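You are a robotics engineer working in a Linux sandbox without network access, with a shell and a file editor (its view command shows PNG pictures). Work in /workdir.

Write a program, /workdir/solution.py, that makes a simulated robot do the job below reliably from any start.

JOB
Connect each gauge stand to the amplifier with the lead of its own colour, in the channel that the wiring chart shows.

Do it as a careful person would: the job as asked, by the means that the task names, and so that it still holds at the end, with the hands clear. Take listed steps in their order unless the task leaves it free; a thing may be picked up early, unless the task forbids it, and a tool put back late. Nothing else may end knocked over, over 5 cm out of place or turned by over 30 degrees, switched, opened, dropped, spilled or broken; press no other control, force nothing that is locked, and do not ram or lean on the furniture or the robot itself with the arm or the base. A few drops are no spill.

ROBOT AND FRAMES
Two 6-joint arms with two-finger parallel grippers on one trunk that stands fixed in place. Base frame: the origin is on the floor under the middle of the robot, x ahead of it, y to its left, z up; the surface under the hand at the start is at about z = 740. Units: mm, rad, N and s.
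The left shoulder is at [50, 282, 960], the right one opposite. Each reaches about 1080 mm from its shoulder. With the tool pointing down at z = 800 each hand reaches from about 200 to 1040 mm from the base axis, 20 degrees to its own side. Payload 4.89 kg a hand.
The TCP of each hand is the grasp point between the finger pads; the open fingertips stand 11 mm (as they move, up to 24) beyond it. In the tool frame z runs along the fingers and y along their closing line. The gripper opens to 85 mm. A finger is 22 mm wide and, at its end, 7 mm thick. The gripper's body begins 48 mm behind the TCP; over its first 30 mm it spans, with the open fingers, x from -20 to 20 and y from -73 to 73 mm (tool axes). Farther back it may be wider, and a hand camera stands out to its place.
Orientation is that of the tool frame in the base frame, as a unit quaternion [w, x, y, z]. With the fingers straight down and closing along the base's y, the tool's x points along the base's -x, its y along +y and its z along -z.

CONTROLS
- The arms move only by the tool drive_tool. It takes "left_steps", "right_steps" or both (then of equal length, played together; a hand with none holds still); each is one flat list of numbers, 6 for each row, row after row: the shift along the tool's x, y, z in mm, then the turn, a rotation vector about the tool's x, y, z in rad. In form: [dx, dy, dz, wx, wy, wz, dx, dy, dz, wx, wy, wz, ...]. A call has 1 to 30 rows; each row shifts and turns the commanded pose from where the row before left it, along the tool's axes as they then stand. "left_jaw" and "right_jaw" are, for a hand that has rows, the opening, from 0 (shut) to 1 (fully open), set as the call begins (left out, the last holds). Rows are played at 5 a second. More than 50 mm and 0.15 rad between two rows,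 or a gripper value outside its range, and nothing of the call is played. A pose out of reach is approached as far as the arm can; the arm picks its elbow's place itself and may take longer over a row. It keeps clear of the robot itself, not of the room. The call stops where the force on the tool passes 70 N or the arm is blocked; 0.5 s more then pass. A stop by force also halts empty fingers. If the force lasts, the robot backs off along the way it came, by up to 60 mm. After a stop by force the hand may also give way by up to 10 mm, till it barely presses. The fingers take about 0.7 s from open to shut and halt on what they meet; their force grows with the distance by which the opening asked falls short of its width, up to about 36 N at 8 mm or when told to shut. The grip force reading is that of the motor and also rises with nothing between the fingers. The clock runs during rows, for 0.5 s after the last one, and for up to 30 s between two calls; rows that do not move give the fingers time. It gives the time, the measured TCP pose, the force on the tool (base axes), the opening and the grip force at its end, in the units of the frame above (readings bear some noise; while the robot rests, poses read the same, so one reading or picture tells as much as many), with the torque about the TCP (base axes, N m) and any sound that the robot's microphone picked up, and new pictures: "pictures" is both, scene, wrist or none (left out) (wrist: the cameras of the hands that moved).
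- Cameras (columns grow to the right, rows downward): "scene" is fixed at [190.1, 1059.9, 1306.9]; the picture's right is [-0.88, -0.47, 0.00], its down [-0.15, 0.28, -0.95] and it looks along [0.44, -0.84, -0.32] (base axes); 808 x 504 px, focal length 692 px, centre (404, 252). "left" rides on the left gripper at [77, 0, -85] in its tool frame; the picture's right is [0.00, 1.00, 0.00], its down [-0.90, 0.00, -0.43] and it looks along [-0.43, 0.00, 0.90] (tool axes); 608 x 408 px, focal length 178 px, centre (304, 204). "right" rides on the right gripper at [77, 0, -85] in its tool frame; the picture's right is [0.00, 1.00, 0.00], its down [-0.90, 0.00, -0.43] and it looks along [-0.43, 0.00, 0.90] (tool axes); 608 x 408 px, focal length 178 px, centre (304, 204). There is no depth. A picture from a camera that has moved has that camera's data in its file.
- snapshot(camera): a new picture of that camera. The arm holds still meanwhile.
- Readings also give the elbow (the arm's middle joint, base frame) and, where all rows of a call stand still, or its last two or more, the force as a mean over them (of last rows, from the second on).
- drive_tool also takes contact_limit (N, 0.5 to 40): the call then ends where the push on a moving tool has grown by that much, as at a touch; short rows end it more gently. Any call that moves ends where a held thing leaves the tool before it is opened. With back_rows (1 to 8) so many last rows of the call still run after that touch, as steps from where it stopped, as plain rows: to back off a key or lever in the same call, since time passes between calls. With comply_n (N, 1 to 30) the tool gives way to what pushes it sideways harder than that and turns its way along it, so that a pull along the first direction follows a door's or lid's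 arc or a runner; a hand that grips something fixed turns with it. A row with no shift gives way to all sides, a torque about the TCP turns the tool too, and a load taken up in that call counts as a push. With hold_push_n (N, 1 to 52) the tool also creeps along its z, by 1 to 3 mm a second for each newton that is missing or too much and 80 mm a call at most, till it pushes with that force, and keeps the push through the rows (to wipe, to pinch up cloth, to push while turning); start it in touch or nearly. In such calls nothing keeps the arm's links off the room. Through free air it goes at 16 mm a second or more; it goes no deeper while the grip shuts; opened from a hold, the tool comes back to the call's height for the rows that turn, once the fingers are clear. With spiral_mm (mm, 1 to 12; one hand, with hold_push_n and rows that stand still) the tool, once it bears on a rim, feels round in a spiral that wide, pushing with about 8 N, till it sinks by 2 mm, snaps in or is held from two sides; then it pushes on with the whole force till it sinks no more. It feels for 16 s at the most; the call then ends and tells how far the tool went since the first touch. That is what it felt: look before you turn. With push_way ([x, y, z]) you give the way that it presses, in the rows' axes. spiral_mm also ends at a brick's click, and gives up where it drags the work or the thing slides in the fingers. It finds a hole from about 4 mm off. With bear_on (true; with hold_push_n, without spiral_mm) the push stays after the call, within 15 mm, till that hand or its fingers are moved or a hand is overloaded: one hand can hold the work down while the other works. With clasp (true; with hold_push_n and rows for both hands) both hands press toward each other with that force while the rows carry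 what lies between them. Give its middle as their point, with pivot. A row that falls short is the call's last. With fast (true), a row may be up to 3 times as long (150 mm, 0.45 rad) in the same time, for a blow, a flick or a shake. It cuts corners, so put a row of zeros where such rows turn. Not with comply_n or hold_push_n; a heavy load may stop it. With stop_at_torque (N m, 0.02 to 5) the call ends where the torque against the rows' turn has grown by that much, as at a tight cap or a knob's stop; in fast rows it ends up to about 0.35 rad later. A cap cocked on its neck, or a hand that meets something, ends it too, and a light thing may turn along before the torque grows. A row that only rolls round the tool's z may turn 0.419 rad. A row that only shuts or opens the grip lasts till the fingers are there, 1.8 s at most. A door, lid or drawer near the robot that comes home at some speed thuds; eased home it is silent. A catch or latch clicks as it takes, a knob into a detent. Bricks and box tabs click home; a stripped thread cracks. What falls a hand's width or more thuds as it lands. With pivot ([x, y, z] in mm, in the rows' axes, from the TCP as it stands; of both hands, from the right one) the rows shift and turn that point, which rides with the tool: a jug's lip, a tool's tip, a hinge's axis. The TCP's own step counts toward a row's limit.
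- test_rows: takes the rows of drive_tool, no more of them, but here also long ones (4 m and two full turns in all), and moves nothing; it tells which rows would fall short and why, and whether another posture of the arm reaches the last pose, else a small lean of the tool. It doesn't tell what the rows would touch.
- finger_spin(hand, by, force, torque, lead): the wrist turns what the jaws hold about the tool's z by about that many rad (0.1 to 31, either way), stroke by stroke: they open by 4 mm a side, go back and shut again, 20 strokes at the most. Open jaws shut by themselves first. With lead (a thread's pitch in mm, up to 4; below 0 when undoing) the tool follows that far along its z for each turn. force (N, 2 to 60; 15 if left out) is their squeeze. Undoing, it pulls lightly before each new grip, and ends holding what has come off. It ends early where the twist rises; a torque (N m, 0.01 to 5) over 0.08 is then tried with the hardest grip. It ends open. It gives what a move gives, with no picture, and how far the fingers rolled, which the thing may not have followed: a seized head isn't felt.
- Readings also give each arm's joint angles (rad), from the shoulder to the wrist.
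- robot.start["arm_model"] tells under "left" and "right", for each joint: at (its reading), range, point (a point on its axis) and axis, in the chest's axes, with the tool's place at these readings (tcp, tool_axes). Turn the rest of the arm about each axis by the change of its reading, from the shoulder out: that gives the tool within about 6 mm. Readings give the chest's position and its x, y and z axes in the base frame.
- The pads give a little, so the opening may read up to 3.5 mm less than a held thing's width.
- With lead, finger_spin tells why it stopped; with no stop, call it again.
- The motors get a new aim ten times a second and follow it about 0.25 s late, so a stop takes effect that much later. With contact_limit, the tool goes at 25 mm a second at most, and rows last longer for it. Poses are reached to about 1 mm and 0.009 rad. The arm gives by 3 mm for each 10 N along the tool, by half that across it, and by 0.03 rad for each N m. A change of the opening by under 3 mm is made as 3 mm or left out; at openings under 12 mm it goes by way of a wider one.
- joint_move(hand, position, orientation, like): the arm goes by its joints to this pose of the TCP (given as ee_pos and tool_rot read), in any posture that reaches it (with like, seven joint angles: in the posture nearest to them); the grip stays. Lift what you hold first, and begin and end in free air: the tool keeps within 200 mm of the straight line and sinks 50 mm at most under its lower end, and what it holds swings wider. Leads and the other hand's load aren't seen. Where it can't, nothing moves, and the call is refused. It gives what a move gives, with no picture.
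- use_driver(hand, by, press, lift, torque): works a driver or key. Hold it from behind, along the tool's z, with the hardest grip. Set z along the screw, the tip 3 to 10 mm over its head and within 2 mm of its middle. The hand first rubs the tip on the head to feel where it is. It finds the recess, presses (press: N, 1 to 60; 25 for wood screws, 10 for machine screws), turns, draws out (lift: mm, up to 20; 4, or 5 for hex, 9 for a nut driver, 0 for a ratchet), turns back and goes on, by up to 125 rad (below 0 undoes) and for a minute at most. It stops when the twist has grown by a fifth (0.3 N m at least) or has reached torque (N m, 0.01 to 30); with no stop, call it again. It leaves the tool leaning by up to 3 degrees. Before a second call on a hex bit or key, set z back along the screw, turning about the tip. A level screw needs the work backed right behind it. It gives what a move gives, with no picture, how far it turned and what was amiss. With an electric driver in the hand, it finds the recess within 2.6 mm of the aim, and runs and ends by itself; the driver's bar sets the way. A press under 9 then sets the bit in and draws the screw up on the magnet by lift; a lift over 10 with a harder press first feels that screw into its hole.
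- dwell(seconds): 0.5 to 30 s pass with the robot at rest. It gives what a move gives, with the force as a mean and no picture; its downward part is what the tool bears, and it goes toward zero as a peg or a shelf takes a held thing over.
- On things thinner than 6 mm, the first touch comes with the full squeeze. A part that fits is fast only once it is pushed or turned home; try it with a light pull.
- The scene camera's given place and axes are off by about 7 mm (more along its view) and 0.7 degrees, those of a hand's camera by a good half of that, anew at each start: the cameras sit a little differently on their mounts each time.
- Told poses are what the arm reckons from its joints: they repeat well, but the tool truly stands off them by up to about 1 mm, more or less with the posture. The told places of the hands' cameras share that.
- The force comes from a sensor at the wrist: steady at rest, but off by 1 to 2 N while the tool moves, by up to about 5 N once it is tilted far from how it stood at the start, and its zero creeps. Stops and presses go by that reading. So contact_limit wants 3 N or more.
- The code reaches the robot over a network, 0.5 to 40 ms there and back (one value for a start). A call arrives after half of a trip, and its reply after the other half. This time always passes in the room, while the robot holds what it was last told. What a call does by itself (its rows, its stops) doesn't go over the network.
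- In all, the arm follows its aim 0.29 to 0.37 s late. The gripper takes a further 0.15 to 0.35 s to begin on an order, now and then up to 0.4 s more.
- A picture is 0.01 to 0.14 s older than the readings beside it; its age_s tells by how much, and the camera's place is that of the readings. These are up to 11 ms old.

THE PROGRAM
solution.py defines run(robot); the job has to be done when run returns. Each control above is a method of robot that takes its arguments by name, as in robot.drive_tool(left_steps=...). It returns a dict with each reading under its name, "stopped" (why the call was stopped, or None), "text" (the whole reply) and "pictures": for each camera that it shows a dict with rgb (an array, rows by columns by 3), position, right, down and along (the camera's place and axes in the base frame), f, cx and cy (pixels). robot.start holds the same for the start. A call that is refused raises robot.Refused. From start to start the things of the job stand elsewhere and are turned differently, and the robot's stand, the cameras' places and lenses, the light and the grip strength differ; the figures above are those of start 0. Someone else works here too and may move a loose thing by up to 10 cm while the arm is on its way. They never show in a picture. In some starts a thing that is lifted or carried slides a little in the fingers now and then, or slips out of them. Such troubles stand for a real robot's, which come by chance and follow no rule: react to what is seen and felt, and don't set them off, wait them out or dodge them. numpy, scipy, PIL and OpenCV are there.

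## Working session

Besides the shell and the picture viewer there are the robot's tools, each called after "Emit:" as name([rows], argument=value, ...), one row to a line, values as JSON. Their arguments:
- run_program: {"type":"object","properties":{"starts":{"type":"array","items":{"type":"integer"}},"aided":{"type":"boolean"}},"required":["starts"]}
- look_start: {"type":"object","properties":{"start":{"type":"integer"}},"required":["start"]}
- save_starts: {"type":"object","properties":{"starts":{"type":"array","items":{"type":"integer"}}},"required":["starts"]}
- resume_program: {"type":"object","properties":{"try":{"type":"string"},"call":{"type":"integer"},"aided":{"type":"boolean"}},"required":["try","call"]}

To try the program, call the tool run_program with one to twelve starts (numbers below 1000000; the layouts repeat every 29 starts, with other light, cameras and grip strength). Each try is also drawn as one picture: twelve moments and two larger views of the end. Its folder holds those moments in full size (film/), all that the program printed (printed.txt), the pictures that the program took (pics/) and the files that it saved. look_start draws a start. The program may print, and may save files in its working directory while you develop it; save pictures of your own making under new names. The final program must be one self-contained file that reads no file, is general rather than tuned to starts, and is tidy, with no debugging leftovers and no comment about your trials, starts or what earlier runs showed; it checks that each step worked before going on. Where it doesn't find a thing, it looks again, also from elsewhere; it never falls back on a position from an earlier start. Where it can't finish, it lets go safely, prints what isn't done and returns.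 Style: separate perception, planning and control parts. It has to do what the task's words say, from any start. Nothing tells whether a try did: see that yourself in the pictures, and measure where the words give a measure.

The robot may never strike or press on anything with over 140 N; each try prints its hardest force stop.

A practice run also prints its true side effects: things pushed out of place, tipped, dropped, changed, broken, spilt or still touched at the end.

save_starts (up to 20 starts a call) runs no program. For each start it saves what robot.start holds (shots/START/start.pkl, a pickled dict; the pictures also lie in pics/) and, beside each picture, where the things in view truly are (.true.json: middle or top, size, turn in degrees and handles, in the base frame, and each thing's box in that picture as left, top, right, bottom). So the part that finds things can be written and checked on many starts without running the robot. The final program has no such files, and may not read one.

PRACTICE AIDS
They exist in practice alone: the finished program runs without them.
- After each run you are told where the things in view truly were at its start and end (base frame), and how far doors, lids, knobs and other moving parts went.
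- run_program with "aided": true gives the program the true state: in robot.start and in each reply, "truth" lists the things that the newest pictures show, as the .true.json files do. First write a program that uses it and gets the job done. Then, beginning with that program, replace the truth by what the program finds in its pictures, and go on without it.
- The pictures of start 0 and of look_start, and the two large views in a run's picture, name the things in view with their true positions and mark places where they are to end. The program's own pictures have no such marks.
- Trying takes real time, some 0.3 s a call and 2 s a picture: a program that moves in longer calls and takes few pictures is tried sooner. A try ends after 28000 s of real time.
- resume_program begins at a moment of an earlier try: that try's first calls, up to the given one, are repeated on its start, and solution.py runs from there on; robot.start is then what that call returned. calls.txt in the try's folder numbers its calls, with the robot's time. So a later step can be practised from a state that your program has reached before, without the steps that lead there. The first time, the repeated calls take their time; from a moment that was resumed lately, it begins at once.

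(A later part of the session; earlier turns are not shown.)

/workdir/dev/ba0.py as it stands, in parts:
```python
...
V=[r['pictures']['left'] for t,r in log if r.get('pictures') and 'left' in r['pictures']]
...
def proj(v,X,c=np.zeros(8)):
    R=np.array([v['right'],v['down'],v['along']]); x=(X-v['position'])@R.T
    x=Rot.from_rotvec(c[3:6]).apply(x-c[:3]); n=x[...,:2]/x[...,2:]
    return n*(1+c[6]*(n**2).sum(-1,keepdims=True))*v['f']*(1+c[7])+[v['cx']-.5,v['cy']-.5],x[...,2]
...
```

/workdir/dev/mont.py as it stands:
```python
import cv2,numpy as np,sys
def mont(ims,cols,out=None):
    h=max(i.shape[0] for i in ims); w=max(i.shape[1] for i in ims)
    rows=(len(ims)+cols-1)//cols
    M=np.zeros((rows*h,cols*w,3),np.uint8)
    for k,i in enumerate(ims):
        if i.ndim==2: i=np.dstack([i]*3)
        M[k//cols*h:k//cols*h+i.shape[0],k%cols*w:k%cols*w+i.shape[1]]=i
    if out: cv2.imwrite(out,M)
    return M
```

Emit:
run_program(starts=[30,2,4,8,13,16,22,27], aided=true)

```text
start 30: the program crashed; ended at 2 s after 1 calls; force stops 0; side effects: none; picture: runs/007_start30/film.png
truly, at the start (base frame, mm): red lead middle [586.0, -271.0, 742.0]; red plug middle [605.0, -116.0, 747.0], turned -15.0 degrees; red plug middle [645.0, -127.0, 747.0], turned -15.0 degrees; blue lead middle [768.0, 269.0, 743.0]; blue plug middle [755.0, 114.0, 747.0], turned 9.0 degrees; blue plug middle [797.0, 116.0, 747.0], turned -179.0 degrees; yellow lead middle [579.0, 125.0, 736.0]; yellow plug middle [634.0, -20.0, 747.0], turned -148.0 degrees; yellow plug middle [670.0, 1.0, 747.0], turned -149.0 degrees; green lead middle [791.0, -370.0, 743.0]; green plug middle [742.0, -223.0, 747.0], turned 17.0 degrees; green plug middle [784.0, -215.0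, 747.0], turned -172.0 degrees; gauge stand middle [879.0, -230.0, 834.0], turned -104.0 degrees; gauge amplifier middle [836.0, -50.0, 776.0], turned -90.0 degrees
truly, at the end (base frame, mm): red lead middle [586.0, -271.0, 742.0]; red plug middle [605.0, -116.0, 747.0], turned -15.0 degrees; red plug middle [645.0, -127.0, 747.0], turned -15.0 degrees; blue lead middle [768.0, 269.0, 743.0]; blue plug middle [755.0, 114.0, 747.0], turned 9.0 degrees; blue plug middle [797.0, 116.0, 747.0], turned -179.0 degrees; yellow lead middle [579.0, 125.0, 736.0]; yellow plug middle [634.0, -20.0, 747.0], turned -148.0 degrees; yellow plug middle [670.0, 1.0, 747.0], turned -149.0 degrees; green lead middle [791.0, -370.0, 743.0]; green plug middle [742.0, -223.0, 747.0], turned 17.0 degrees; green plug middle [784.0, -215.0, 747.0], turned -172.0 degrees; gauge stand middle [879.0, -230.0, 834.0], turned -104.0 degrees; gauge stand middle [880.0, 268.0, 834.0], turned -88.0 degrees; gauge amplifier middle [836.0, -50.0, 776.0], turned -90.0 degrees; gauge stand middle [905.0, 143.0, 834.0], turned -85.0 degrees
Traceback (most recent call last):
  File "solution.py", line 46, in run
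    both(lambda h,s:([640,200*s,990],tool_rot(0,rad(40))),'far')
    ~~~~^^^^^^^^^^^^^^^^^^^^^^^^^^^^^^^^^^^^^^^^^^^^^^^^^^^^^^^^
  File "solution.py", line 43, in both
    print(tag,r['time'],r['stopped'],r['left_ee_pos'],r['right_ee_pos'],[P[h][0].round() for h in P])
                                                                         ^^^^^^^^^^^^^
AttributeError: 'list' object has no attribute 'round'. Did you mean: 'count'?

start 2: the program crashed; ended at 2 s after 1 calls; force stops 0; side effects: none; picture: runs/007_start2/film.png
truly, at the start (base frame, mm): red lead middle [632.0, -291.0, 743.0]; red plug middle [624.0, -135.0, 747.0], turned 1.0 degrees; red plug middle [666.0, -139.0, 747.0], turned 1.0 degrees; blue lead middle [775.0, 100.0, 743.0]; blue plug middle [706.0, -40.0, 747.0], turned -13.0 degrees; blue plug middle [745.0, -53.0, 747.0], turned 159.0 degrees; yellow lead middle [727.0, 211.0, 743.0]; yellow plug middle [633.0, 86.0, 747.0], turned 144.0 degrees; yellow plug middle [670.0, 66.0, 747.0], turned -25.0 degrees; green lead middle [730.0, -374.0, 743.0]; green plug middle [702.0, -220.0, 747.0], turned 9.0 degrees; green plug middle [744.0, -219.0, 747.0], turned 180.0 degrees; gauge stand middle [855.0, -406.0, 834.0], turned -79.0 degrees; gauge stand middle [879.0, -281.0, 834.0], turned -82.0 degrees; gauge amplifier middle [841.0, -98.0, 776.0], turned -91.0 degrees
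truly, at the end (base frame, mm): red lead middle [632.0, -291.0, 743.0]; red plug middle [624.0, -135.0, 747.0], turned 1.0 degrees; red plug middle [666.0, -139.0, 747.0], turned 1.0 degrees; blue lead middle [775.0, 100.0, 743.0]; blue plug middle [706.0, -40.0, 747.0], turned -13.0 degrees; blue plug middle [745.0, -53.0, 747.0], turned 159.0 degrees; yellow lead middle [727.0, 211.0, 743.0]; yellow plug middle [633.0, 86.0, 747.0], turned 144.0 degrees; yellow plug middle [670.0, 66.0, 747.0], turned -25.0 degrees; green lead middle [730.0, -374.0, 743.0]; green plug middle [702.0, -220.0, 747.0], turned 9.0 degrees; green plug middle [744.0, -219.0, 747.0], turned 180.0 degrees; gauge amplifier middle [841.0, -98.0, 776.0], turned -91.0 degrees; gauge stand middle [879.0, -281.0, 834.0], turned -82.0 degrees; gauge stand middle [896.0, 228.0, 834.0], turned -74.0 degrees; gauge stand middle [873.0, 77.0, 834.0], turned -80.0 degrees
Traceback (most recent call last):
  File "solution.py", line 46, in run
    both(lambda h,s:([640,200*s,990],tool_rot(0,rad(40))),'far')
    ~~~~^^^^^^^^^^^^^^^^^^^^^^^^^^^^^^^^^^^^^^^^^^^^^^^^^^^^^^^^
  File "solution.py", line 43, in both
    print(tag,r['time'],r['stopped'],r['left_ee_pos'],r['right_ee_pos'],[P[h][0].round() for h in P])
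                                                                         ^^^^^^^^^^^^^
AttributeError: 'list' object has no attribute 'round'. Did you mean: 'count'?

start 4: the program crashed; ended at 2 s after 1 calls; force stops 0; side effects: none; picture: runs/007_start4/film.png
truly, at the start (base frame, mm): red lead middle [754.0, -279.0, 743.0]; red plug middle [727.0, -125.0, 747.0], turned 8.0 degrees; red plug middle [769.0, -124.0, 747.0], turned 8.0 degrees; blue lead middle [872.0, 240.0, 743.0]; blue plug middle [809.0, 101.0, 747.0], turned -21.0 degrees; blue plug middle [847.0, 84.0, 747.0], turned 156.0 degrees; yellow lead middle [755.0, 131.0, 743.0]; yellow plug middle [733.0, -23.0, 747.0], turned 173.0 degrees; yellow plug middle [775.0, -23.0, 747.0], turned 4.0 degrees; green lead middle [853.0, -366.0, 743.0]; green plug middle [822.0, -228.0, 747.0], turned 31.0 degrees; green plug middle [860.0, -210.0, 747.0], turned -157.0 degrees; gauge stand middle [945.0, 121.0, 834.0], turned -83.0 degrees; gauge stand middle [980.0, 264.0, 834.0], turned -88.0 degrees; gauge stand middle [928.0, -375.0, 834.0], turned -102.0 degrees
truly, at the end (base frame, mm): red lead middle [754.0, -279.0, 743.0]; red plug middle [727.0, -125.0, 747.0], turned 8.0 degrees; red plug middle [769.0, -124.0, 747.0], turned 8.0 degrees; blue lead middle [872.0, 240.0, 743.0]; blue plug middle [809.0, 101.0, 747.0], turned -21.0 degrees; blue plug middle [847.0, 84.0, 747.0], turned 156.0 degrees; yellow lead middle [755.0, 131.0, 743.0]; yellow plug middle [733.0, -23.0, 747.0], turned 173.0 degrees; yellow plug middle [775.0, -23.0, 747.0], turned 4.0 degrees; green lead middle [853.0, -366.0, 743.0]; green plug middle [822.0, -228.0, 747.0], turned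 31.0 degrees; green plug middle [860.0, -210.0, 747.0], turned -157.0 degrees; gauge stand middle [945.0, 121.0, 834.0], turned -83.0 degrees; gauge stand middle [928.0, -375.0, 834.0], turned -102.0 degrees; gauge amplifier middle [941.0, -48.0, 776.0], turned -91.0 degrees; gauge stand middle [976.0, -247.0, 834.0], turned -95.0 degrees
Traceback (most recent call last):
  File "solution.py", line 46, in run
    both(lambda h,s:([640,200*s,990],tool_rot(0,rad(40))),'far')
    ~~~~^^^^^^^^^^^^^^^^^^^^^^^^^^^^^^^^^^^^^^^^^^^^^^^^^^^^^^^^
  File "solution.py", line 43, in both
    print(tag,r['time'],r['stopped'],r['left_ee_pos'],r['right_ee_pos'],[P[h][0].round() for h in P])
                                                                         ^^^^^^^^^^^^^
AttributeError: 'list' object has no attribute 'round'. Did you mean: 'count'?

start 8: the program crashed; ended at 2 s after 1 calls; force stops 0; side effects: none; picture: runs/007_start8/film.png
truly, at the start (base frame, mm): red lead middle [621.0, -274.0, 743.0]; red plug middle [601.0, -120.0, 747.0], turned 5.0 degrees; red plug middle [643.0, -120.0, 747.0], turned 6.0 degrees; blue lead middle [648.0, 186.0, 743.0]; blue plug middle [711.0, 44.0, 747.0], turned 39.0 degrees; blue plug middle [747.0, 66.0, 747.0], turned -150.0 degrees; yellow lead middle [744.0, 67.0, 745.0]; yellow plug middle [707.0, -81.0, 747.0], turned 170.0 degrees; yellow plug middle [749.0, -86.0, 747.0], turned 161.0 degrees; green lead middle [679.0, -376.0, 743.0]; green plug middle [684.0, -220.0, 747.0], turned -3.0 degrees; green plug middle [725.0, -227.0, 747.0], turned 168.0 degrees; gauge stand middle [816.0, -296.0, 834.0], turned -99.0 degrees; gauge stand middle [832.0, -409.0, 834.0], turned -99.0 degrees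; gauge stand middle [822.0, 196.0, 834.0], turned -100.0 degrees; gauge stand middle [877.0, 77.0, 834.0], turned -87.0 degrees
truly, at the end (base frame, mm): red lead middle [621.0, -274.0, 743.0]; red plug middle [601.0, -120.0, 747.0], turned 5.0 degrees; red plug middle [643.0, -120.0, 747.0], turned 6.0 degrees; blue lead middle [648.0, 186.0, 743.0]; blue plug middle [711.0, 44.0, 747.0], turned 39.0 degrees; blue plug middle [747.0, 66.0, 747.0], turned -150.0 degrees; yellow lead middle [744.0, 67.0, 745.0]; yellow plug middle [707.0, -81.0, 747.0], turned 170.0 degrees; yellow plug middle [749.0, -86.0, 747.0], turned 161.0 degrees; green lead middle [679.0, -376.0, 743.0]; green plug middle [684.0, -220.0, 747.0], turned -3.0 degrees; green plug middle [725.0, -227.0, 747.0], turned 168.0 degrees; gauge stand middle [822.0, 196.0, 834.0], turned -100.0 degrees; gauge stand middle [816.0, -296.0, 834.0], turned -99.0 degrees; gauge amplifier middle [863.0, -96.0, 776.0], turned -86.0 degrees; gauge stand middle [877.0, 77.0, 834.0], turned -87.0 degrees
Traceback (most recent call last):
  File "solution.py", line 46, in run
    both(lambda h,s:([640,200*s,990],tool_rot(0,rad(40))),'far')
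    ~~~~^^^^^^^^^^^^^^^^^^^^^^^^^^^^^^^^^^^^^^^^^^^^^^^^^^^^^^^^
  File "solution.py", line 43, in both
    print(tag,r['time'],r['stopped'],r['left_ee_pos'],r['right_ee_pos'],[P[h][0].round() for h in P])
                                                                         ^^^^^^^^^^^^^
AttributeError: 'list' object has no attribute 'round'. Did you mean: 'count'?

start 13: the program crashed; ended at 2 s after 1 calls; force stops 0; side effects: none; picture: runs/007_start13/film.png
truly, at the start (base frame, mm): red lead middle [655.0, -173.0, 743.0]; red plug middle [611.0, -22.0, 747.0], turned -171.0 degrees; red plug middle [652.0, -20.0, 747.0], turned -170.0 degrees; blue lead middle [697.0, 178.0, 743.0]; blue plug middle [699.0, 22.0, 747.0], turned 14.0 degrees; blue plug middle [740.0, 28.0, 747.0], turned -174.0 degrees; yellow lead middle [615.0, 237.0, 743.0]; yellow plug middle [607.0, 81.0, 747.0], turned 178.0 degrees; yellow plug middle [649.0, 85.0, 747.0], turned 9.0 degrees; green lead middle [654.0, -263.0, 744.0]; green plug middle [695.0, -111.0, 747.0], turned -39.0 degrees; green plug middle [735.0, -133.0, 747.0], turned 164.0 degrees; gauge stand middle [838.0, 182.0, 834.0], turned -89.0 degrees; gauge stand middle [838.0, -175.0, 834.0], turned -97.0 degrees; gauge stand middle [850.0, 300.0, 834.0], turned -102.0 degrees
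truly, at the end (base frame, mm): red lead middle [655.0, -173.0, 743.0]; red plug middle [611.0, -22.0, 747.0], turned -171.0 degrees; red plug middle [652.0, -20.0, 747.0], turned -170.0 degrees; blue lead middle [697.0, 178.0, 743.0]; blue plug middle [699.0, 22.0, 747.0], turned 14.0 degrees; blue plug middle [740.0, 28.0, 747.0], turned -174.0 degrees; yellow lead middle [615.0, 237.0, 743.0]; yellow plug middle [607.0, 81.0, 747.0], turned 178.0 degrees; yellow plug middle [649.0, 85.0, 747.0], turned 9.0 degrees; green lead middle [654.0, -263.0, 744.0]; green plug middle [695.0, -111.0, 747.0], turned -39.0 degrees; green plug middle [735.0, -133.0, 747.0], turned 164.0 degrees; gauge stand middle [838.0, 182.0, 834.0], turned -89.0 degrees; gauge stand middle [838.0, -175.0, 834.0], turned -97.0 degrees; gauge stand middle [850.0, 300.0, 834.0], turned -102.0 degrees; gauge stand middle [893.0, -325.0, 834.0], turned -108.0 degrees
Traceback (most recent call last):
  File "solution.py", line 46, in run
    both(lambda h,s:([640,200*s,990],tool_rot(0,rad(40))),'far')
    ~~~~^^^^^^^^^^^^^^^^^^^^^^^^^^^^^^^^^^^^^^^^^^^^^^^^^^^^^^^^
  File "solution.py", line 43, in both
    print(tag,r['time'],r['stopped'],r['left_ee_pos'],r['right_ee_pos'],[P[h][0].round() for h in P])
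                                                                         ^^^^^^^^^^^^^
AttributeError: 'list' object has no attribute 'round'. Did you mean: 'count'?

start 16: the program crashed; ended at 2 s after 1 calls; force stops 0; side effects: none; picture: runs/007_start16/film.png
truly, at the start (base frame, mm): red lead middle [729.0, -155.0, 743.0]; red plug middle [725.0, 1.0, 747.0], turned -1.0 degrees; red plug middle [767.0, -3.0, 747.0], turned 0.0 degrees; blue lead middle [809.0, 285.0, 743.0]; blue plug middle [799.0, 130.0, 747.0], turned 10.0 degrees; blue plug middle [841.0, 133.0, 747.0], turned -178.0 degrees; yellow lead middle [706.0, 318.0, 743.0]; yellow plug middle [705.0, 162.0, 747.0], turned -179.0 degrees; yellow plug middle [747.0, 168.0, 747.0], turned 12.0 degrees; green lead middle [813.0, -201.0, 743.0]; green plug middle [804.0, -46.0, 747.0], turned 2.0 degrees; green plug middle [846.0, -49.0, 747.0], turned 173.0 degrees; gauge stand middle [929.0, 224.0, 834.0], turned -79.0 degrees; gauge stand middle [964.0, 349.0, 834.0], turned -99.0 degrees; gauge amplifier middle [932.0, 48.0, 776.0], turned -89.0 degrees
truly, at the end (base frame, mm): red lead middle [729.0, -155.0, 743.0]; red plug middle [725.0, 1.0, 747.0], turned -1.0 degrees; red plug middle [767.0, -3.0, 747.0], turned 0.0 degrees; blue lead middle [809.0, 285.0, 743.0]; blue plug middle [799.0, 130.0, 747.0], turned 10.0 degrees; blue plug middle [841.0, 133.0, 747.0], turned -178.0 degrees; yellow lead middle [706.0, 318.0, 743.0]; yellow plug middle [705.0, 162.0, 747.0], turned -179.0 degrees; yellow plug middle [747.0, 168.0, 747.0], turned 12.0 degrees; green lead middle [813.0, -201.0, 743.0]; green plug middle [804.0, -46.0, 747.0], turned 2.0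 degrees; green plug middle [846.0, -49.0, 747.0], turned 173.0 degrees; gauge stand middle [929.0, 224.0, 834.0], turned -79.0 degrees; gauge stand middle [941.0, -129.0, 834.0], turned -90.0 degrees; gauge amplifier middle [932.0, 48.0, 776.0], turned -89.0 degrees; gauge stand middle [982.0, -241.0, 834.0], turned -97.0 degrees
Traceback (most recent call last):
  File "solution.py", line 46, in run
    both(lambda h,s:([640,200*s,990],tool_rot(0,rad(40))),'far')
    ~~~~^^^^^^^^^^^^^^^^^^^^^^^^^^^^^^^^^^^^^^^^^^^^^^^^^^^^^^^^
  File "solution.py", line 43, in both
    print(tag,r['time'],r['stopped'],r['left_ee_pos'],r['right_ee_pos'],[P[h][0].round() for h in P])
                                                                         ^^^^^^^^^^^^^
AttributeError: 'list' object has no attribute 'round'. Did you mean: 'count'?

start 22: the program crashed; ended at 2 s after 1 calls; force stops 0; side effects: none; picture: runs/007_start22/film.png
truly, at the start (base frame, mm): red lead middle [769.0, -92.0, 743.0]; red plug middle [720.0, 52.0, 747.0], turned 21.0 degrees; red plug middle [760.0, 66.0, 747.0], turned 20.0 degrees; blue lead middle [833.0, 312.0, 743.0]; blue plug middle [806.0, 158.0, 747.0], turned 4.0 degrees; blue plug middle [848.0, 157.0, 747.0], turned 176.0 degrees; yellow lead middle [747.0, 383.0, 743.0]; yellow plug middle [722.0, 229.0, 747.0], turned 172.0 degrees; yellow plug middle [764.0, 228.0, 747.0], turned 3.0 degrees; green lead middle [828.0, -199.0, 743.0]; green plug middle [799.0, -46.0, 747.0], turned 12.0 degrees; green plug middle [841.0, -44.0, 747.0], turned 179.0 degrees
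truly, at the end (base frame, mm): red lead middle [769.0, -92.0, 743.0]; red plug middle [720.0, 52.0, 747.0], turned 21.0 degrees; red plug middle [760.0, 66.0, 747.0], turned 20.0 degrees; blue lead middle [833.0, 312.0, 743.0]; blue plug middle [806.0, 158.0, 747.0], turned 4.0 degrees; blue plug middle [848.0, 157.0, 747.0], turned 176.0 degrees; yellow lead middle [747.0, 383.0, 743.0]; yellow plug middle [722.0, 229.0, 747.0], turned 172.0 degrees; yellow plug middle [764.0, 228.0, 747.0], turned 3.0 degrees; green lead middle [828.0, -199.0, 743.0]; green plug middle [799.0, -46.0, 747.0], turned 12.0 degrees; green plug middle [841.0, -44.0, 747.0], turned 179.0 degrees; gauge stand middle [938.0, -226.0, 834.0], turned -98.0 degrees; gauge stand middle [926.0, 293.0, 834.0], turned -87.0 degrees; gauge amplifier middle [938.0, 100.0, 776.0], turned -88.0 degrees; gauge stand middle [944.0, -96.0, 834.0], turned -96.0 degrees
Traceback (most recent call last):
  File "solution.py", line 46, in run
    both(lambda h,s:([640,200*s,990],tool_rot(0,rad(40))),'far')
    ~~~~^^^^^^^^^^^^^^^^^^^^^^^^^^^^^^^^^^^^^^^^^^^^^^^^^^^^^^^^
  File "solution.py", line 43, in both
    print(tag,r['time'],r['stopped'],r['left_ee_pos'],r['right_ee_pos'],[P[h][0].round() for h in P])
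                                                                         ^^^^^^^^^^^^^
AttributeError: 'list' object has no attribute 'round'. Did you mean: 'count'?

start 27: the program crashed; ended at 2 s after 1 calls; force stops 0; side effects: none; picture: runs/007_start27/film.png
truly, at the start (base frame, mm): red lead middle [649.0, -274.0, 743.0]; red plug middle [629.0, -119.0, 747.0], turned 5.0 degrees; red plug middle [671.0, -120.0, 747.0], turned 6.0 degrees; blue lead middle [736.0, 249.0, 743.0]; blue plug middle [701.0, 97.0, 747.0], turned 1.0 degrees; blue plug middle [743.0, 93.0, 747.0], turned 173.0 degrees; yellow lead middle [653.0, 247.0, 743.0]; yellow plug middle [617.0, 96.0, 747.0], turned 168.0 degrees; yellow plug middle [659.0, 91.0, 747.0], turned -2.0 degrees; green lead middle [738.0, -211.0, 743.0]; green plug middle [721.0, -59.0, 747.0], turned 8.0 degrees; green plug middle [763.0, -55.0, 747.0], turned -176.0 degrees; gauge stand middle [842.0, 326.0, 834.0], turned -76.0 degrees; gauge stand middle [829.0, -195.0, 834.0], turned -97.0 degrees; gauge stand middle [840.0, 187.0, 834.0], turned -91.0 degrees; gauge stand middle [879.0, -316.0, 834.0], turned -102.0 degrees
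truly, at the end (base frame, mm): red lead middle [649.0, -274.0, 743.0]; red plug middle [629.0, -119.0, 747.0], turned 5.0 degrees; red plug middle [671.0, -120.0, 747.0], turned 6.0 degrees; blue lead middle [736.0, 249.0, 743.0]; blue plug middle [701.0, 97.0, 747.0], turned 1.0 degrees; blue plug middle [743.0, 93.0, 747.0], turned 173.0 degrees; yellow lead middle [653.0, 247.0, 743.0]; yellow plug middle [617.0, 96.0, 747.0], turned 168.0 degrees; yellow plug middle [659.0, 91.0, 747.0], turned -2.0 degrees; green lead middle [738.0, -211.0, 743.0]; green plug middle [721.0, -59.0, 747.0], turned 8.0 degrees; green plug middle [763.0, -55.0, 747.0], turned -176.0 degrees; gauge stand middle [829.0, -195.0, 834.0], turned -97.0 degrees; gauge stand middle [840.0, 187.0, 834.0], turned -91.0 degrees; gauge stand middle [842.0, 326.0, 834.0], turned -76.0 degrees; gauge stand middle [879.0, -316.0, 834.0], turned -102.0 degrees
Traceback (most recent call last):
  File "solution.py", line 46, in run
    both(lambda h,s:([640,200*s,990],tool_rot(0,rad(40))),'far')
    ~~~~^^^^^^^^^^^^^^^^^^^^^^^^^^^^^^^^^^^^^^^^^^^^^^^^^^^^^^^^
  File "solution.py", line 43, in both
    print(tag,r['time'],r['stopped'],r['left_ee_pos'],r['right_ee_pos'],[P[h][0].round() for h in P])
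                                                                         ^^^^^^^^^^^^^
AttributeError: 'list' object has no attribute 'round'. Did you mean: 'count'?
```

```bash
cd /workdir; ls runs; cat runs/*_start16/printed.txt
```

```text
002_start1
004_start0
005_start0
006_start0
007_start13
007_start16
007_start2
007_start22
007_start27
007_start30
007_start4
007_start8
Traceback (most recent call last):
  File "solution.py", line 46, in run
    both(lambda h,s:([640,200*s,990],tool_rot(0,rad(40))),'far')
    ~~~~^^^^^^^^^^^^^^^^^^^^^^^^^^^^^^^^^^^^^^^^^^^^^^^^^^^^^^^^
  File "solution.py", line 43, in both
    print(tag,r['time'],r['stopped'],r['left_ee_pos'],r['right_ee_pos'],[P[h][0].round() for h in P])
                                                                         ^^^^^^^^^^^^^
AttributeError: 'list' object has no attribute 'round'. Did you mean: 'count'?
```

```bash
cd /workdir/dev; rm -rf ../runs/007_*; sed -i "s/,\[P\[h\]\[0\].round() for h in P\])/,[np.round(P[h][0]) for h in P],file=open('notes.txt','a'))/" e4.py; cat xlib.py e4.py > ../solution.py
```

```text
(no output)
```

Emit:
run_program(starts=[30,2,8,13,16,22], aided=true)

```text
start 30: the program ran to its end; ended at 17 s after 7 calls; force stops 0; side effects: none; picture: runs/008_start30/film.png
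truly, at the start (base frame, mm): red lead middle [586.0, -271.0, 742.0]; red plug middle [605.0, -116.0, 747.0], turned -15.0 degrees; red plug middle [645.0, -127.0, 747.0], turned -15.0 degrees; blue lead middle [768.0, 269.0, 743.0]; blue plug middle [755.0, 114.0, 747.0], turned 9.0 degrees; blue plug middle [797.0, 116.0, 747.0], turned -179.0 degrees; yellow lead middle [579.0, 125.0, 736.0]; yellow plug middle [634.0, -20.0, 747.0], turned -148.0 degrees; yellow plug middle [670.0, 1.0, 747.0], turned -149.0 degrees; green lead middle [791.0, -370.0, 743.0]; green plug middle [742.0, -223.0, 747.0], turned 17.0 degrees; green plug middle [784.0, -215.0, 747.0], turned -172.0 degrees; gauge stand middle [879.0, -230.0, 834.0], turned -104.0 degrees; gauge amplifier middle [836.0, -50.0, 776.0], turned -90.0 degrees
truly, at the end (base frame, mm): red lead middle [586.0, -271.0, 742.0]; red plug middle [605.0, -116.0, 747.0], turned -15.0 degrees; red plug middle [645.0, -127.0, 747.0], turned -15.0 degrees; blue lead middle [768.0, 269.0, 743.0]; blue plug middle [755.0, 114.0, 747.0], turned 9.0 degrees; blue plug middle [797.0, 116.0, 747.0], turned -179.0 degrees; yellow lead middle [579.0, 125.0, 736.0]; yellow plug middle [634.0, -20.0, 747.0], turned -148.0 degrees; yellow plug middle [670.0, 1.0, 747.0], turned -149.0 degrees; green lead middle [791.0, -370.0, 743.0]; green plug middle [742.0, -223.0, 747.0], turned 17.0 degrees; green plug middle [784.0, -215.0, 747.0], turned -172.0 degrees; gauge stand middle [879.0, -230.0, 834.0], turned -104.0 degrees; gauge stand middle [905.0, 143.0, 834.0], turned -85.0 degrees; gauge amplifier middle [836.0, -50.0, 776.0], turned -90.0 degrees; gauge stand middle [880.0, 268.0, 834.0], turned -88.0 degrees

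start 2: the program ran to its end; ended at 17 s after 7 calls; force stops 0; side effects: none; picture: runs/008_start2/film.png
truly, at the start (base frame, mm): red lead middle [632.0, -291.0, 743.0]; red plug middle [624.0, -135.0, 747.0], turned 1.0 degrees; red plug middle [666.0, -139.0, 747.0], turned 1.0 degrees; blue lead middle [775.0, 100.0, 743.0]; blue plug middle [706.0, -40.0, 747.0], turned -13.0 degrees; blue plug middle [745.0, -53.0, 747.0], turned 159.0 degrees; yellow lead middle [727.0, 211.0, 743.0]; yellow plug middle [633.0, 86.0, 747.0], turned 144.0 degrees; yellow plug middle [670.0, 66.0, 747.0], turned -25.0 degrees; green lead middle [730.0, -374.0, 743.0]; green plug middle [702.0, -220.0, 747.0], turned 9.0 degrees; green plug middle [744.0, -219.0, 747.0], turned 180.0 degrees; gauge stand middle [855.0, -406.0, 834.0], turned -79.0 degrees; gauge stand middle [879.0, -281.0, 834.0], turned -82.0 degrees; gauge amplifier middle [841.0, -98.0, 776.0], turned -91.0 degrees
truly, at the end (base frame, mm): red lead middle [632.0, -291.0, 743.0]; red plug middle [624.0, -135.0, 747.0], turned 1.0 degrees; red plug middle [666.0, -139.0, 747.0], turned 1.0 degrees; blue lead middle [775.0, 100.0, 743.0]; blue plug middle [706.0, -40.0, 747.0], turned -13.0 degrees; blue plug middle [745.0, -53.0, 747.0], turned 159.0 degrees; yellow lead middle [727.0, 211.0, 743.0]; yellow plug middle [633.0, 86.0, 747.0], turned 144.0 degrees; yellow plug middle [670.0, 66.0, 747.0], turned -25.0 degrees; green lead middle [730.0, -374.0, 743.0]; green plug middle [702.0, -220.0, 747.0], turned 9.0 degrees; green plug middle [744.0, -219.0, 747.0], turned 180.0 degrees; gauge stand middle [873.0, 77.0, 834.0], turned -80.0 degrees; gauge stand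 middle [879.0, -281.0, 834.0], turned -82.0 degrees; gauge stand middle [855.0, -406.0, 834.0], turned -79.0 degrees; gauge amplifier middle [841.0, -98.0, 776.0], turned -91.0 degrees

start 8: the program ran to its end; ended at 17 s after 7 calls; force stops 0; side effects: none; picture: runs/008_start8/film.png
truly, at the start (base frame, mm): red lead middle [621.0, -274.0, 743.0]; red plug middle [601.0, -120.0, 747.0], turned 5.0 degrees; red plug middle [643.0, -120.0, 747.0], turned 6.0 degrees; blue lead middle [648.0, 186.0, 743.0]; blue plug middle [711.0, 44.0, 747.0], turned 39.0 degrees; blue plug middle [747.0, 66.0, 747.0], turned -150.0 degrees; yellow lead middle [744.0, 67.0, 745.0]; yellow plug middle [707.0, -81.0, 747.0], turned 170.0 degrees; yellow plug middle [749.0, -86.0, 747.0], turned 161.0 degrees; green lead middle [679.0, -376.0, 743.0]; green plug middle [684.0, -220.0, 747.0], turned -3.0 degrees; green plug middle [725.0, -227.0, 747.0], turned 168.0 degrees; gauge stand middle [816.0, -296.0, 834.0], turned -99.0 degrees; gauge stand middle [832.0, -409.0, 834.0], turned -99.0 degrees; gauge stand middle [822.0, 196.0, 834.0], turned -100.0 degrees; gauge stand middle [877.0, 77.0, 834.0], turned -87.0 degrees
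truly, at the end (base frame, mm): red lead middle [621.0, -274.0, 743.0]; red plug middle [601.0, -120.0, 747.0], turned 5.0 degrees; red plug middle [643.0, -120.0, 747.0], turned 6.0 degrees; blue lead middle [648.0, 186.0, 743.0]; blue plug middle [711.0, 44.0, 747.0], turned 39.0 degrees; blue plug middle [747.0, 66.0, 747.0], turned -150.0 degrees; yellow lead middle [744.0, 67.0, 745.0]; yellow plug middle [707.0, -81.0, 747.0], turned 170.0 degrees; yellow plug middle [749.0, -86.0, 747.0], turned 161.0 degrees; green lead middle [679.0, -376.0, 743.0]; green plug middle [684.0, -220.0, 747.0], turned -3.0 degrees; green plug middle [725.0, -227.0, 747.0], turned 168.0 degrees; gauge stand middle [816.0, -296.0, 834.0], turned -99.0 degrees; gauge stand middle [822.0, 196.0, 834.0], turned -100.0 degrees; gauge stand middle [877.0, 77.0, 834.0], turned -87.0 degrees; gauge stand middle [832.0, -409.0, 834.0], turned -99.0 degrees

start 13: the program ran to its end; ended at 17 s after 7 calls; force stops 0; side effects: none; picture: runs/008_start13/film.png
truly, at the start (base frame, mm): red lead middle [655.0, -173.0, 743.0]; red plug middle [611.0, -22.0, 747.0], turned -171.0 degrees; red plug middle [652.0, -20.0, 747.0], turned -170.0 degrees; blue lead middle [697.0, 178.0, 743.0]; blue plug middle [699.0, 22.0, 747.0], turned 14.0 degrees; blue plug middle [740.0, 28.0, 747.0], turned -174.0 degrees; yellow lead middle [615.0, 237.0, 743.0]; yellow plug middle [607.0, 81.0, 747.0], turned 178.0 degrees; yellow plug middle [649.0, 85.0, 747.0], turned 9.0 degrees; green lead middle [654.0, -263.0, 744.0]; green plug middle [695.0, -111.0, 747.0], turned -39.0 degrees; green plug middle [735.0, -133.0, 747.0], turned 164.0 degrees; gauge stand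 middle [838.0, 182.0, 834.0], turned -89.0 degrees; gauge stand middle [838.0, -175.0, 834.0], turned -97.0 degrees; gauge stand middle [850.0, 300.0, 834.0], turned -102.0 degrees
truly, at the end (base frame, mm): red lead middle [655.0, -173.0, 743.0]; red plug middle [611.0, -22.0, 747.0], turned -171.0 degrees; red plug middle [652.0, -20.0, 747.0], turned -170.0 degrees; blue lead middle [697.0, 178.0, 743.0]; blue plug middle [699.0, 22.0, 747.0], turned 14.0 degrees; blue plug middle [740.0, 28.0, 747.0], turned -174.0 degrees; yellow lead middle [615.0, 237.0, 743.0]; yellow plug middle [607.0, 81.0, 747.0], turned 178.0 degrees; yellow plug middle [649.0, 85.0, 747.0], turned 9.0 degrees; green lead middle [654.0, -263.0, 744.0]; green plug middle [695.0, -111.0, 747.0], turned -39.0 degrees; green plug middle [735.0, -133.0, 747.0], turned 164.0 degrees; gauge stand middle [838.0, 182.0, 834.0], turned -89.0 degrees; gauge stand middle [838.0, -175.0, 834.0], turned -97.0 degrees; gauge stand middle [850.0, 300.0, 834.0], turned -102.0 degrees; gauge amplifier middle [861.0, 10.0, 776.0], turned -82.0 degrees

start 16: the program ran to its end; ended at 17 s after 7 calls; force stops 0; side effects: none; picture: runs/008_start16/film.png
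truly, at the start (base frame, mm): red lead middle [729.0, -155.0, 743.0]; red plug middle [725.0, 1.0, 747.0], turned -1.0 degrees; red plug middle [767.0, -3.0, 747.0], turned 0.0 degrees; blue lead middle [809.0, 285.0, 743.0]; blue plug middle [799.0, 130.0, 747.0], turned 10.0 degrees; blue plug middle [841.0, 133.0, 747.0], turned -178.0 degrees; yellow lead middle [706.0, 318.0, 743.0]; yellow plug middle [705.0, 162.0, 747.0], turned -179.0 degrees; yellow plug middle [747.0, 168.0, 747.0], turned 12.0 degrees; green lead middle [813.0, -201.0, 743.0]; green plug middle [804.0, -46.0, 747.0], turned 2.0 degrees; green plug middle [846.0, -49.0, 747.0], turned 173.0 degrees; gauge stand middle [929.0, 224.0, 834.0], turned -79.0 degrees; gauge stand middle [964.0, 349.0, 834.0], turned -99.0 degrees; gauge amplifier middle [932.0, 48.0, 776.0], turned -89.0 degrees
truly, at the end (base frame, mm): red lead middle [729.0, -155.0, 743.0]; red plug middle [725.0, 1.0, 747.0], turned -1.0 degrees; red plug middle [767.0, -3.0, 747.0], turned 0.0 degrees; blue lead middle [809.0, 285.0, 743.0]; blue plug middle [799.0, 130.0, 747.0], turned 10.0 degrees; blue plug middle [841.0, 133.0, 747.0], turned -178.0 degrees; yellow lead middle [706.0, 318.0, 743.0]; yellow plug middle [705.0, 162.0, 747.0], turned -179.0 degrees; yellow plug middle [747.0, 168.0, 747.0], turned 12.0 degrees; green lead middle [813.0, -201.0, 743.0]; green plug middle [804.0, -46.0, 747.0], turned 2.0 degrees; green plug middle [846.0, -49.0, 747.0], turned 173.0 degrees; gauge stand middle [929.0, 224.0, 834.0], turned -79.0 degrees; gauge stand middle [941.0, -129.0, 834.0], turned -90.0 degrees; gauge stand middle [964.0, 349.0, 834.0], turned -99.0 degrees; gauge stand middle [982.0, -241.0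, 834.0], turned -97.0 degrees

start 22: the program ran to its end; ended at 17 s after 7 calls; force stops 0; side effects: none; picture: runs/008_start22/film.png
truly, at the start (base frame, mm): red lead middle [769.0, -92.0, 743.0]; red plug middle [720.0, 52.0, 747.0], turned 21.0 degrees; red plug middle [760.0, 66.0, 747.0], turned 20.0 degrees; blue lead middle [833.0, 312.0, 743.0]; blue plug middle [806.0, 158.0, 747.0], turned 4.0 degrees; blue plug middle [848.0, 157.0, 747.0], turned 176.0 degrees; yellow lead middle [747.0, 383.0, 743.0]; yellow plug middle [722.0, 229.0, 747.0], turned 172.0 degrees; yellow plug middle [764.0, 228.0, 747.0], turned 3.0 degrees; green lead middle [828.0, -199.0, 743.0]; green plug middle [799.0, -46.0, 747.0], turned 12.0 degrees; green plug middle [841.0, -44.0, 747.0], turned 179.0 degrees
truly, at the end (base frame, mm): red lead middle [769.0, -92.0, 743.0]; red plug middle [720.0, 52.0, 747.0], turned 21.0 degrees; red plug middle [760.0, 66.0, 747.0], turned 20.0 degrees; blue lead middle [833.0, 312.0, 743.0]; blue plug middle [806.0, 158.0, 747.0], turned 4.0 degrees; blue plug middle [848.0, 157.0, 747.0], turned 176.0 degrees; yellow lead middle [747.0, 383.0, 743.0]; yellow plug middle [722.0, 229.0, 747.0], turned 172.0 degrees; yellow plug middle [764.0, 228.0, 747.0], turned 3.0 degrees; green lead middle [828.0, -199.0, 743.0]; green plug middle [799.0, -46.0, 747.0], turned 12.0 degrees; green plug middle [841.0, -44.0, 747.0], turned 179.0 degrees; gauge stand middle [926.0, 293.0, 834.0], turned -87.0 degrees; gauge stand middle [944.0, -96.0, 834.0], turned -96.0 degrees; gauge stand middle [938.0, -226.0, 834.0], turned -98.0 degrees; gauge amplifier middle [938.0, 100.0, 776.0], turned -88.0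 degrees
```

```bash
cd /workdir; cat runs/008_start16/notes.txt; cd dev; python3 -c "
from mont import *
import glob
ims=[]
for s in ('008_start22/pics/*left','008_start8/pics/*right'):
  for a in sorted(glob.glob('../runs/'+s+'.png'))[1:]:
    i=cv2.imread(a)[::-1,::-1][110:].copy(); cv2.putText(i,a.split('/')[-1],(5,25),0,.7,(0,0,255),2); ims.append(i)
mont(ims,3,'m0.png')"
```

```text
far 2.1 None [639.9, 200.3, 989.7] [639.8, -199.8, 990.4] [array([640, 200, 990]), array([ 640, -200,  990])]
v0 4.2 None [780.9, 307.6, 883.6] [779.9, -212.1, 882.1] [array([780., 308., 883.]), array([ 780., -212.,  883.])]
v1 6.5 None [786.9, 276.6, 952.8] [786.3, -181.0, 953.0] [array([787., 277., 953.]), array([ 787., -181.,  953.])]
v2 8.9 None [808.0, 189.9, 966.5] [809.0, -93.3, 966.0] [array([809., 189., 967.]), array([809., -93., 967.])]
v3 11.4 None [797.3, 219.6, 908.8] [797.1, -124.3, 908.6] [array([797., 220., 908.]), array([ 797., -124.,  908.])]
chart 13.7 None [774.2, 217.8, 1050.2] [775.4, -122.3, 1050.1] [array([ 774.,  218., 1050.]), array([ 774., -122., 1050.])]
top 17.0 None [814.2, 217.6, 984.1] [813.5, -121.9, 985.2] [array([814., 218., 985.]), array([ 814., -122.,  985.])]
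```

View /workdir/dev/m0.png

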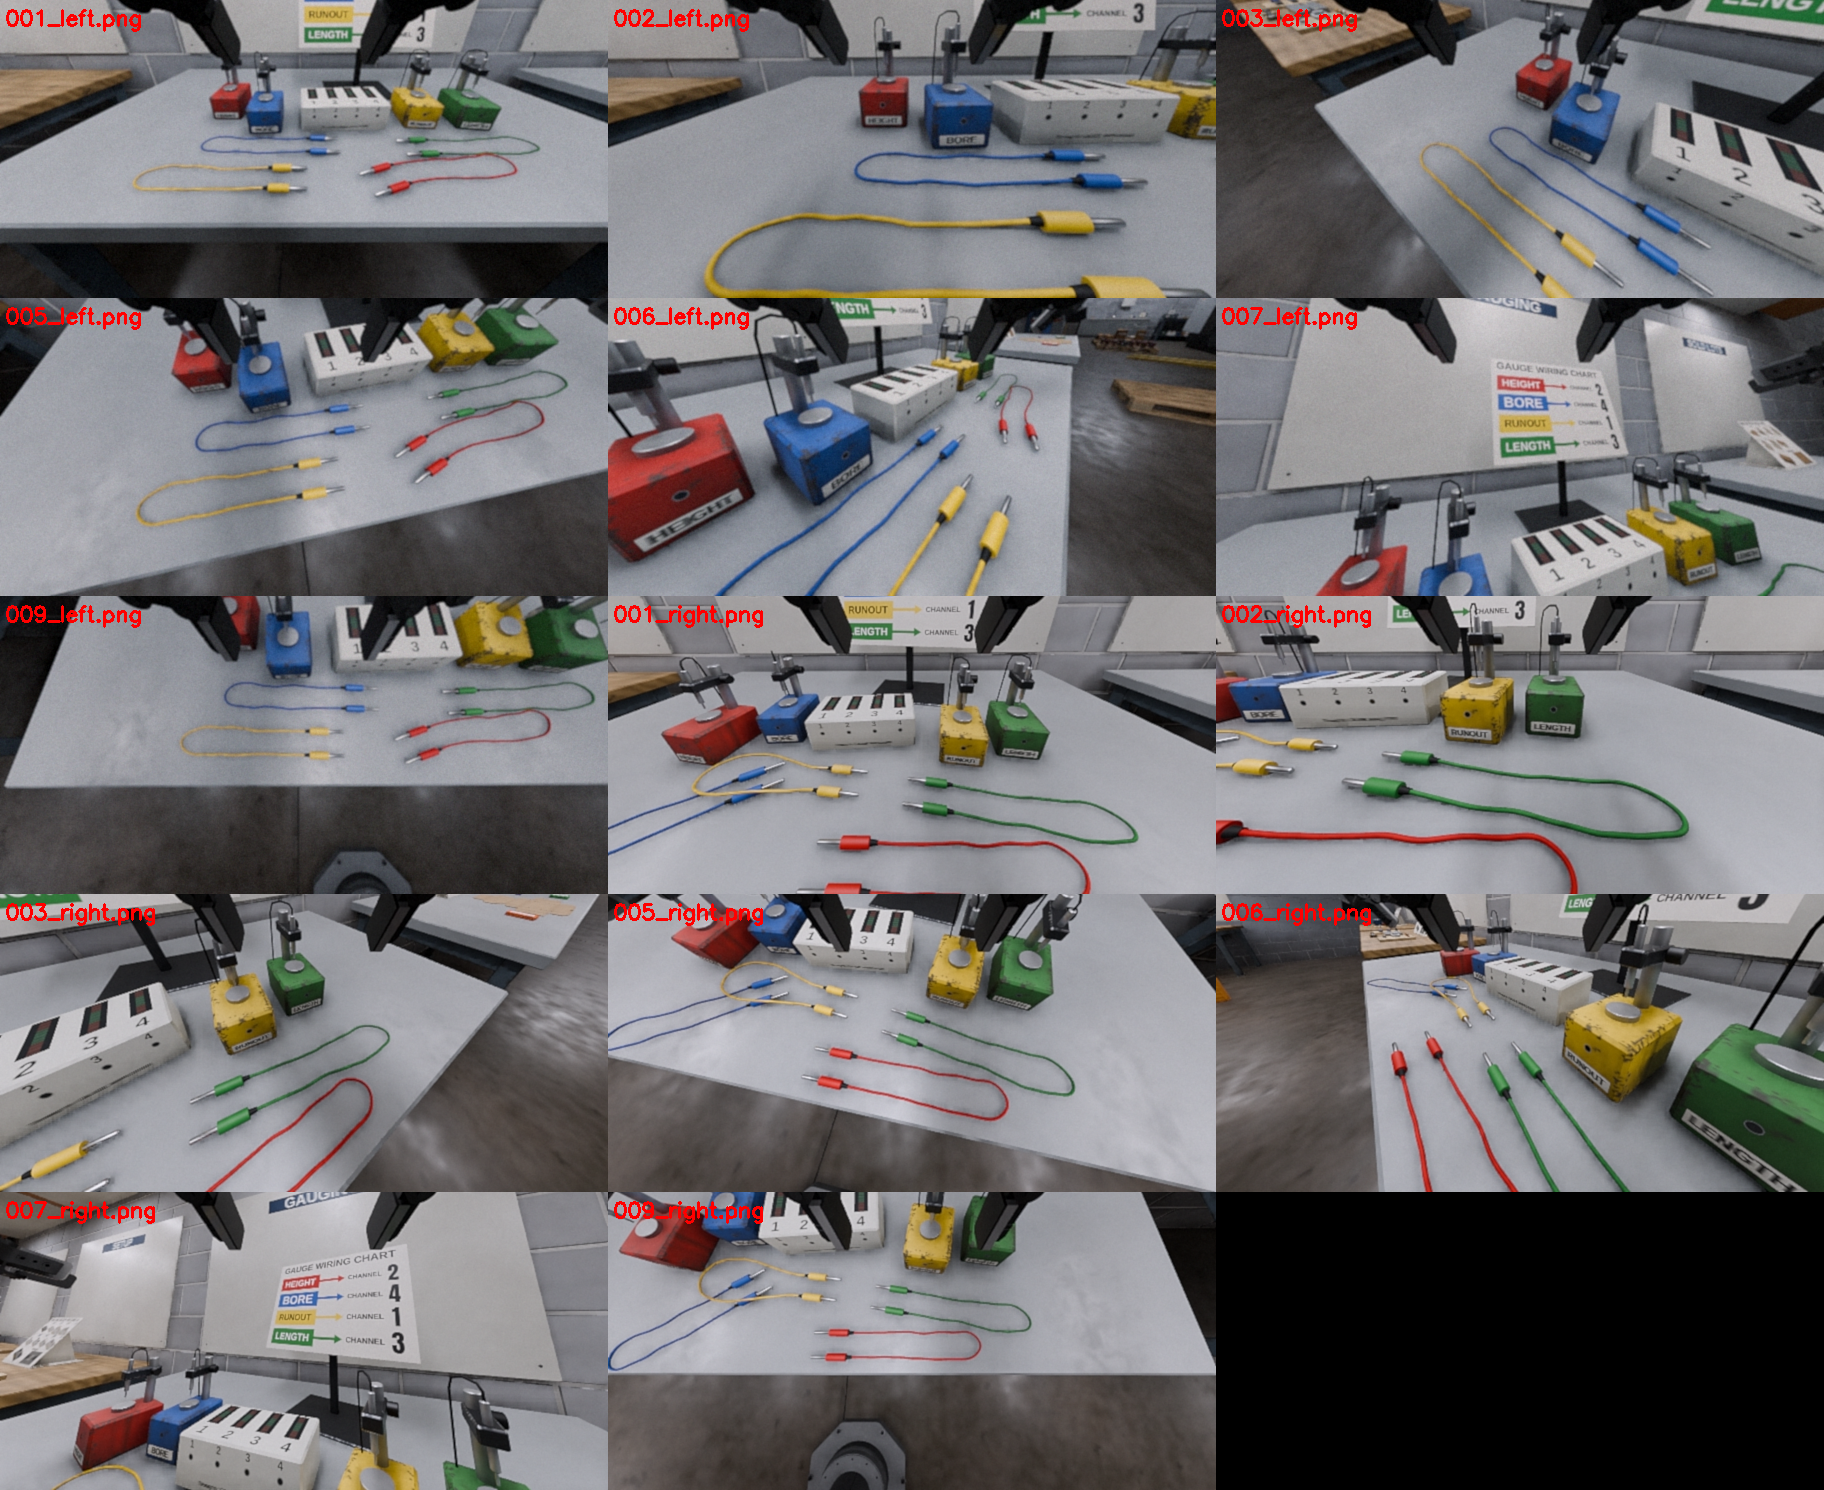

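```bash
cd /workdir/dev; cat > o2.py <<'E'
exec(open('ba0.py').read().split("c=np.zeros(8)\nfor")[0])
from mont import *
c=np.array([-6.15,1.81,-7.97,9e-4,-1.02e-2,2.7e-3,0,0])
def rect(v,O,a,b,ra,rb,k):
    t,s=np.mgrid[rb[1]:rb[0]:-1/k,ra[0]:ra[1]:1/k]
    X=O+s[...,None]*a+t[...,None]*b
    u,z=proj(v,X.reshape(-1,3),c); u=u.reshape(*s.shape,2).astype(np.float32)
    im=cv2.remap(v['rgb'][...,::-1].copy(),u[...,0],u[...,1],cv2.INTER_CUBIC)
    for x in range(ra[0],ra[1],10): cv2.line(im,(int((x-ra[0])*k),0),(int((x-ra[0])*k),10 if x else 30),(255,0,255))
    for y in range(rb[0],rb[1],10): cv2.line(im,(0,int((rb[1]-y)*k)),(10 if y else 30,int((rb[1]-y)*k)),(255,0,255))
    return im
def hv(a): a=np.radians(a); return np.array([np.cos(a),np.sin(a),0])
U=np.array([0,0,1.])
ims=[rect(V[6],np.array([850.35,363.15,740]),hv(-93),U,(-50,50),(-10,90),5),
 rect(V[4],np.array([871.3+0,78.9,812])+25*hv(-102.65),hv(-102.65),hv(-12.65),(-120,120),(-10,130),3),
 rect(V[0],np.array([832.12,235.64,810]),hv(-94),hv(-4),(-50,50),(-10,120),4),
 rect(V[9],np.array([871.3+0,78.9,740])+25*hv(-102.65),hv(-102.65),U,(-120,120),(-10,90),3)]
mont(ims,2,'m0.png')
# chart: triangulate bar corners
def tri(obs):
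    f=lambda X: np.concatenate([proj(V[k],X,c)[0]-u for k,u in obs])
    return least_squares(f,[1100,50,1000.]).x
for name,test in (('red',lambda r,g,b:(r>1.5*g)&(r>1.5*b)),('blue',lambda r,g,b:(b>1.4*r)&(b>1.1*g)),('green',lambda r,g,b:(g>1.3*r)&(g>1.2*b))):
    o=[];w=[]
    for k,(x0,y0,x1,y1) in ((3,(295,145,365,235)),(4,(295,212,365,312))):
        m=test(*np.moveaxis(V[k]['rgb'].astype(float),2,0)); m[:y0]=0;m[y1:]=0;m[:,:x0]=0;m[:,x1:]=0
        ys,xs=np.nonzero(m); o.append((k,np.array([xs.max()+.5,np.mean(ys[xs>xs.max()-3])]))); w.append((k,np.array([299.,np.mean(ys[xs<303])])))
    print(name,tri(o).round(),tri(w).round())
E
python3 o2.py
```

```text
red [1170.  246. 1123.] [1167.   88. 1117.]
blue [1198.  260. 1070.] [1149.   88. 1058.]
green [1161.  255.  936.] [1126.   88.  941.]
```

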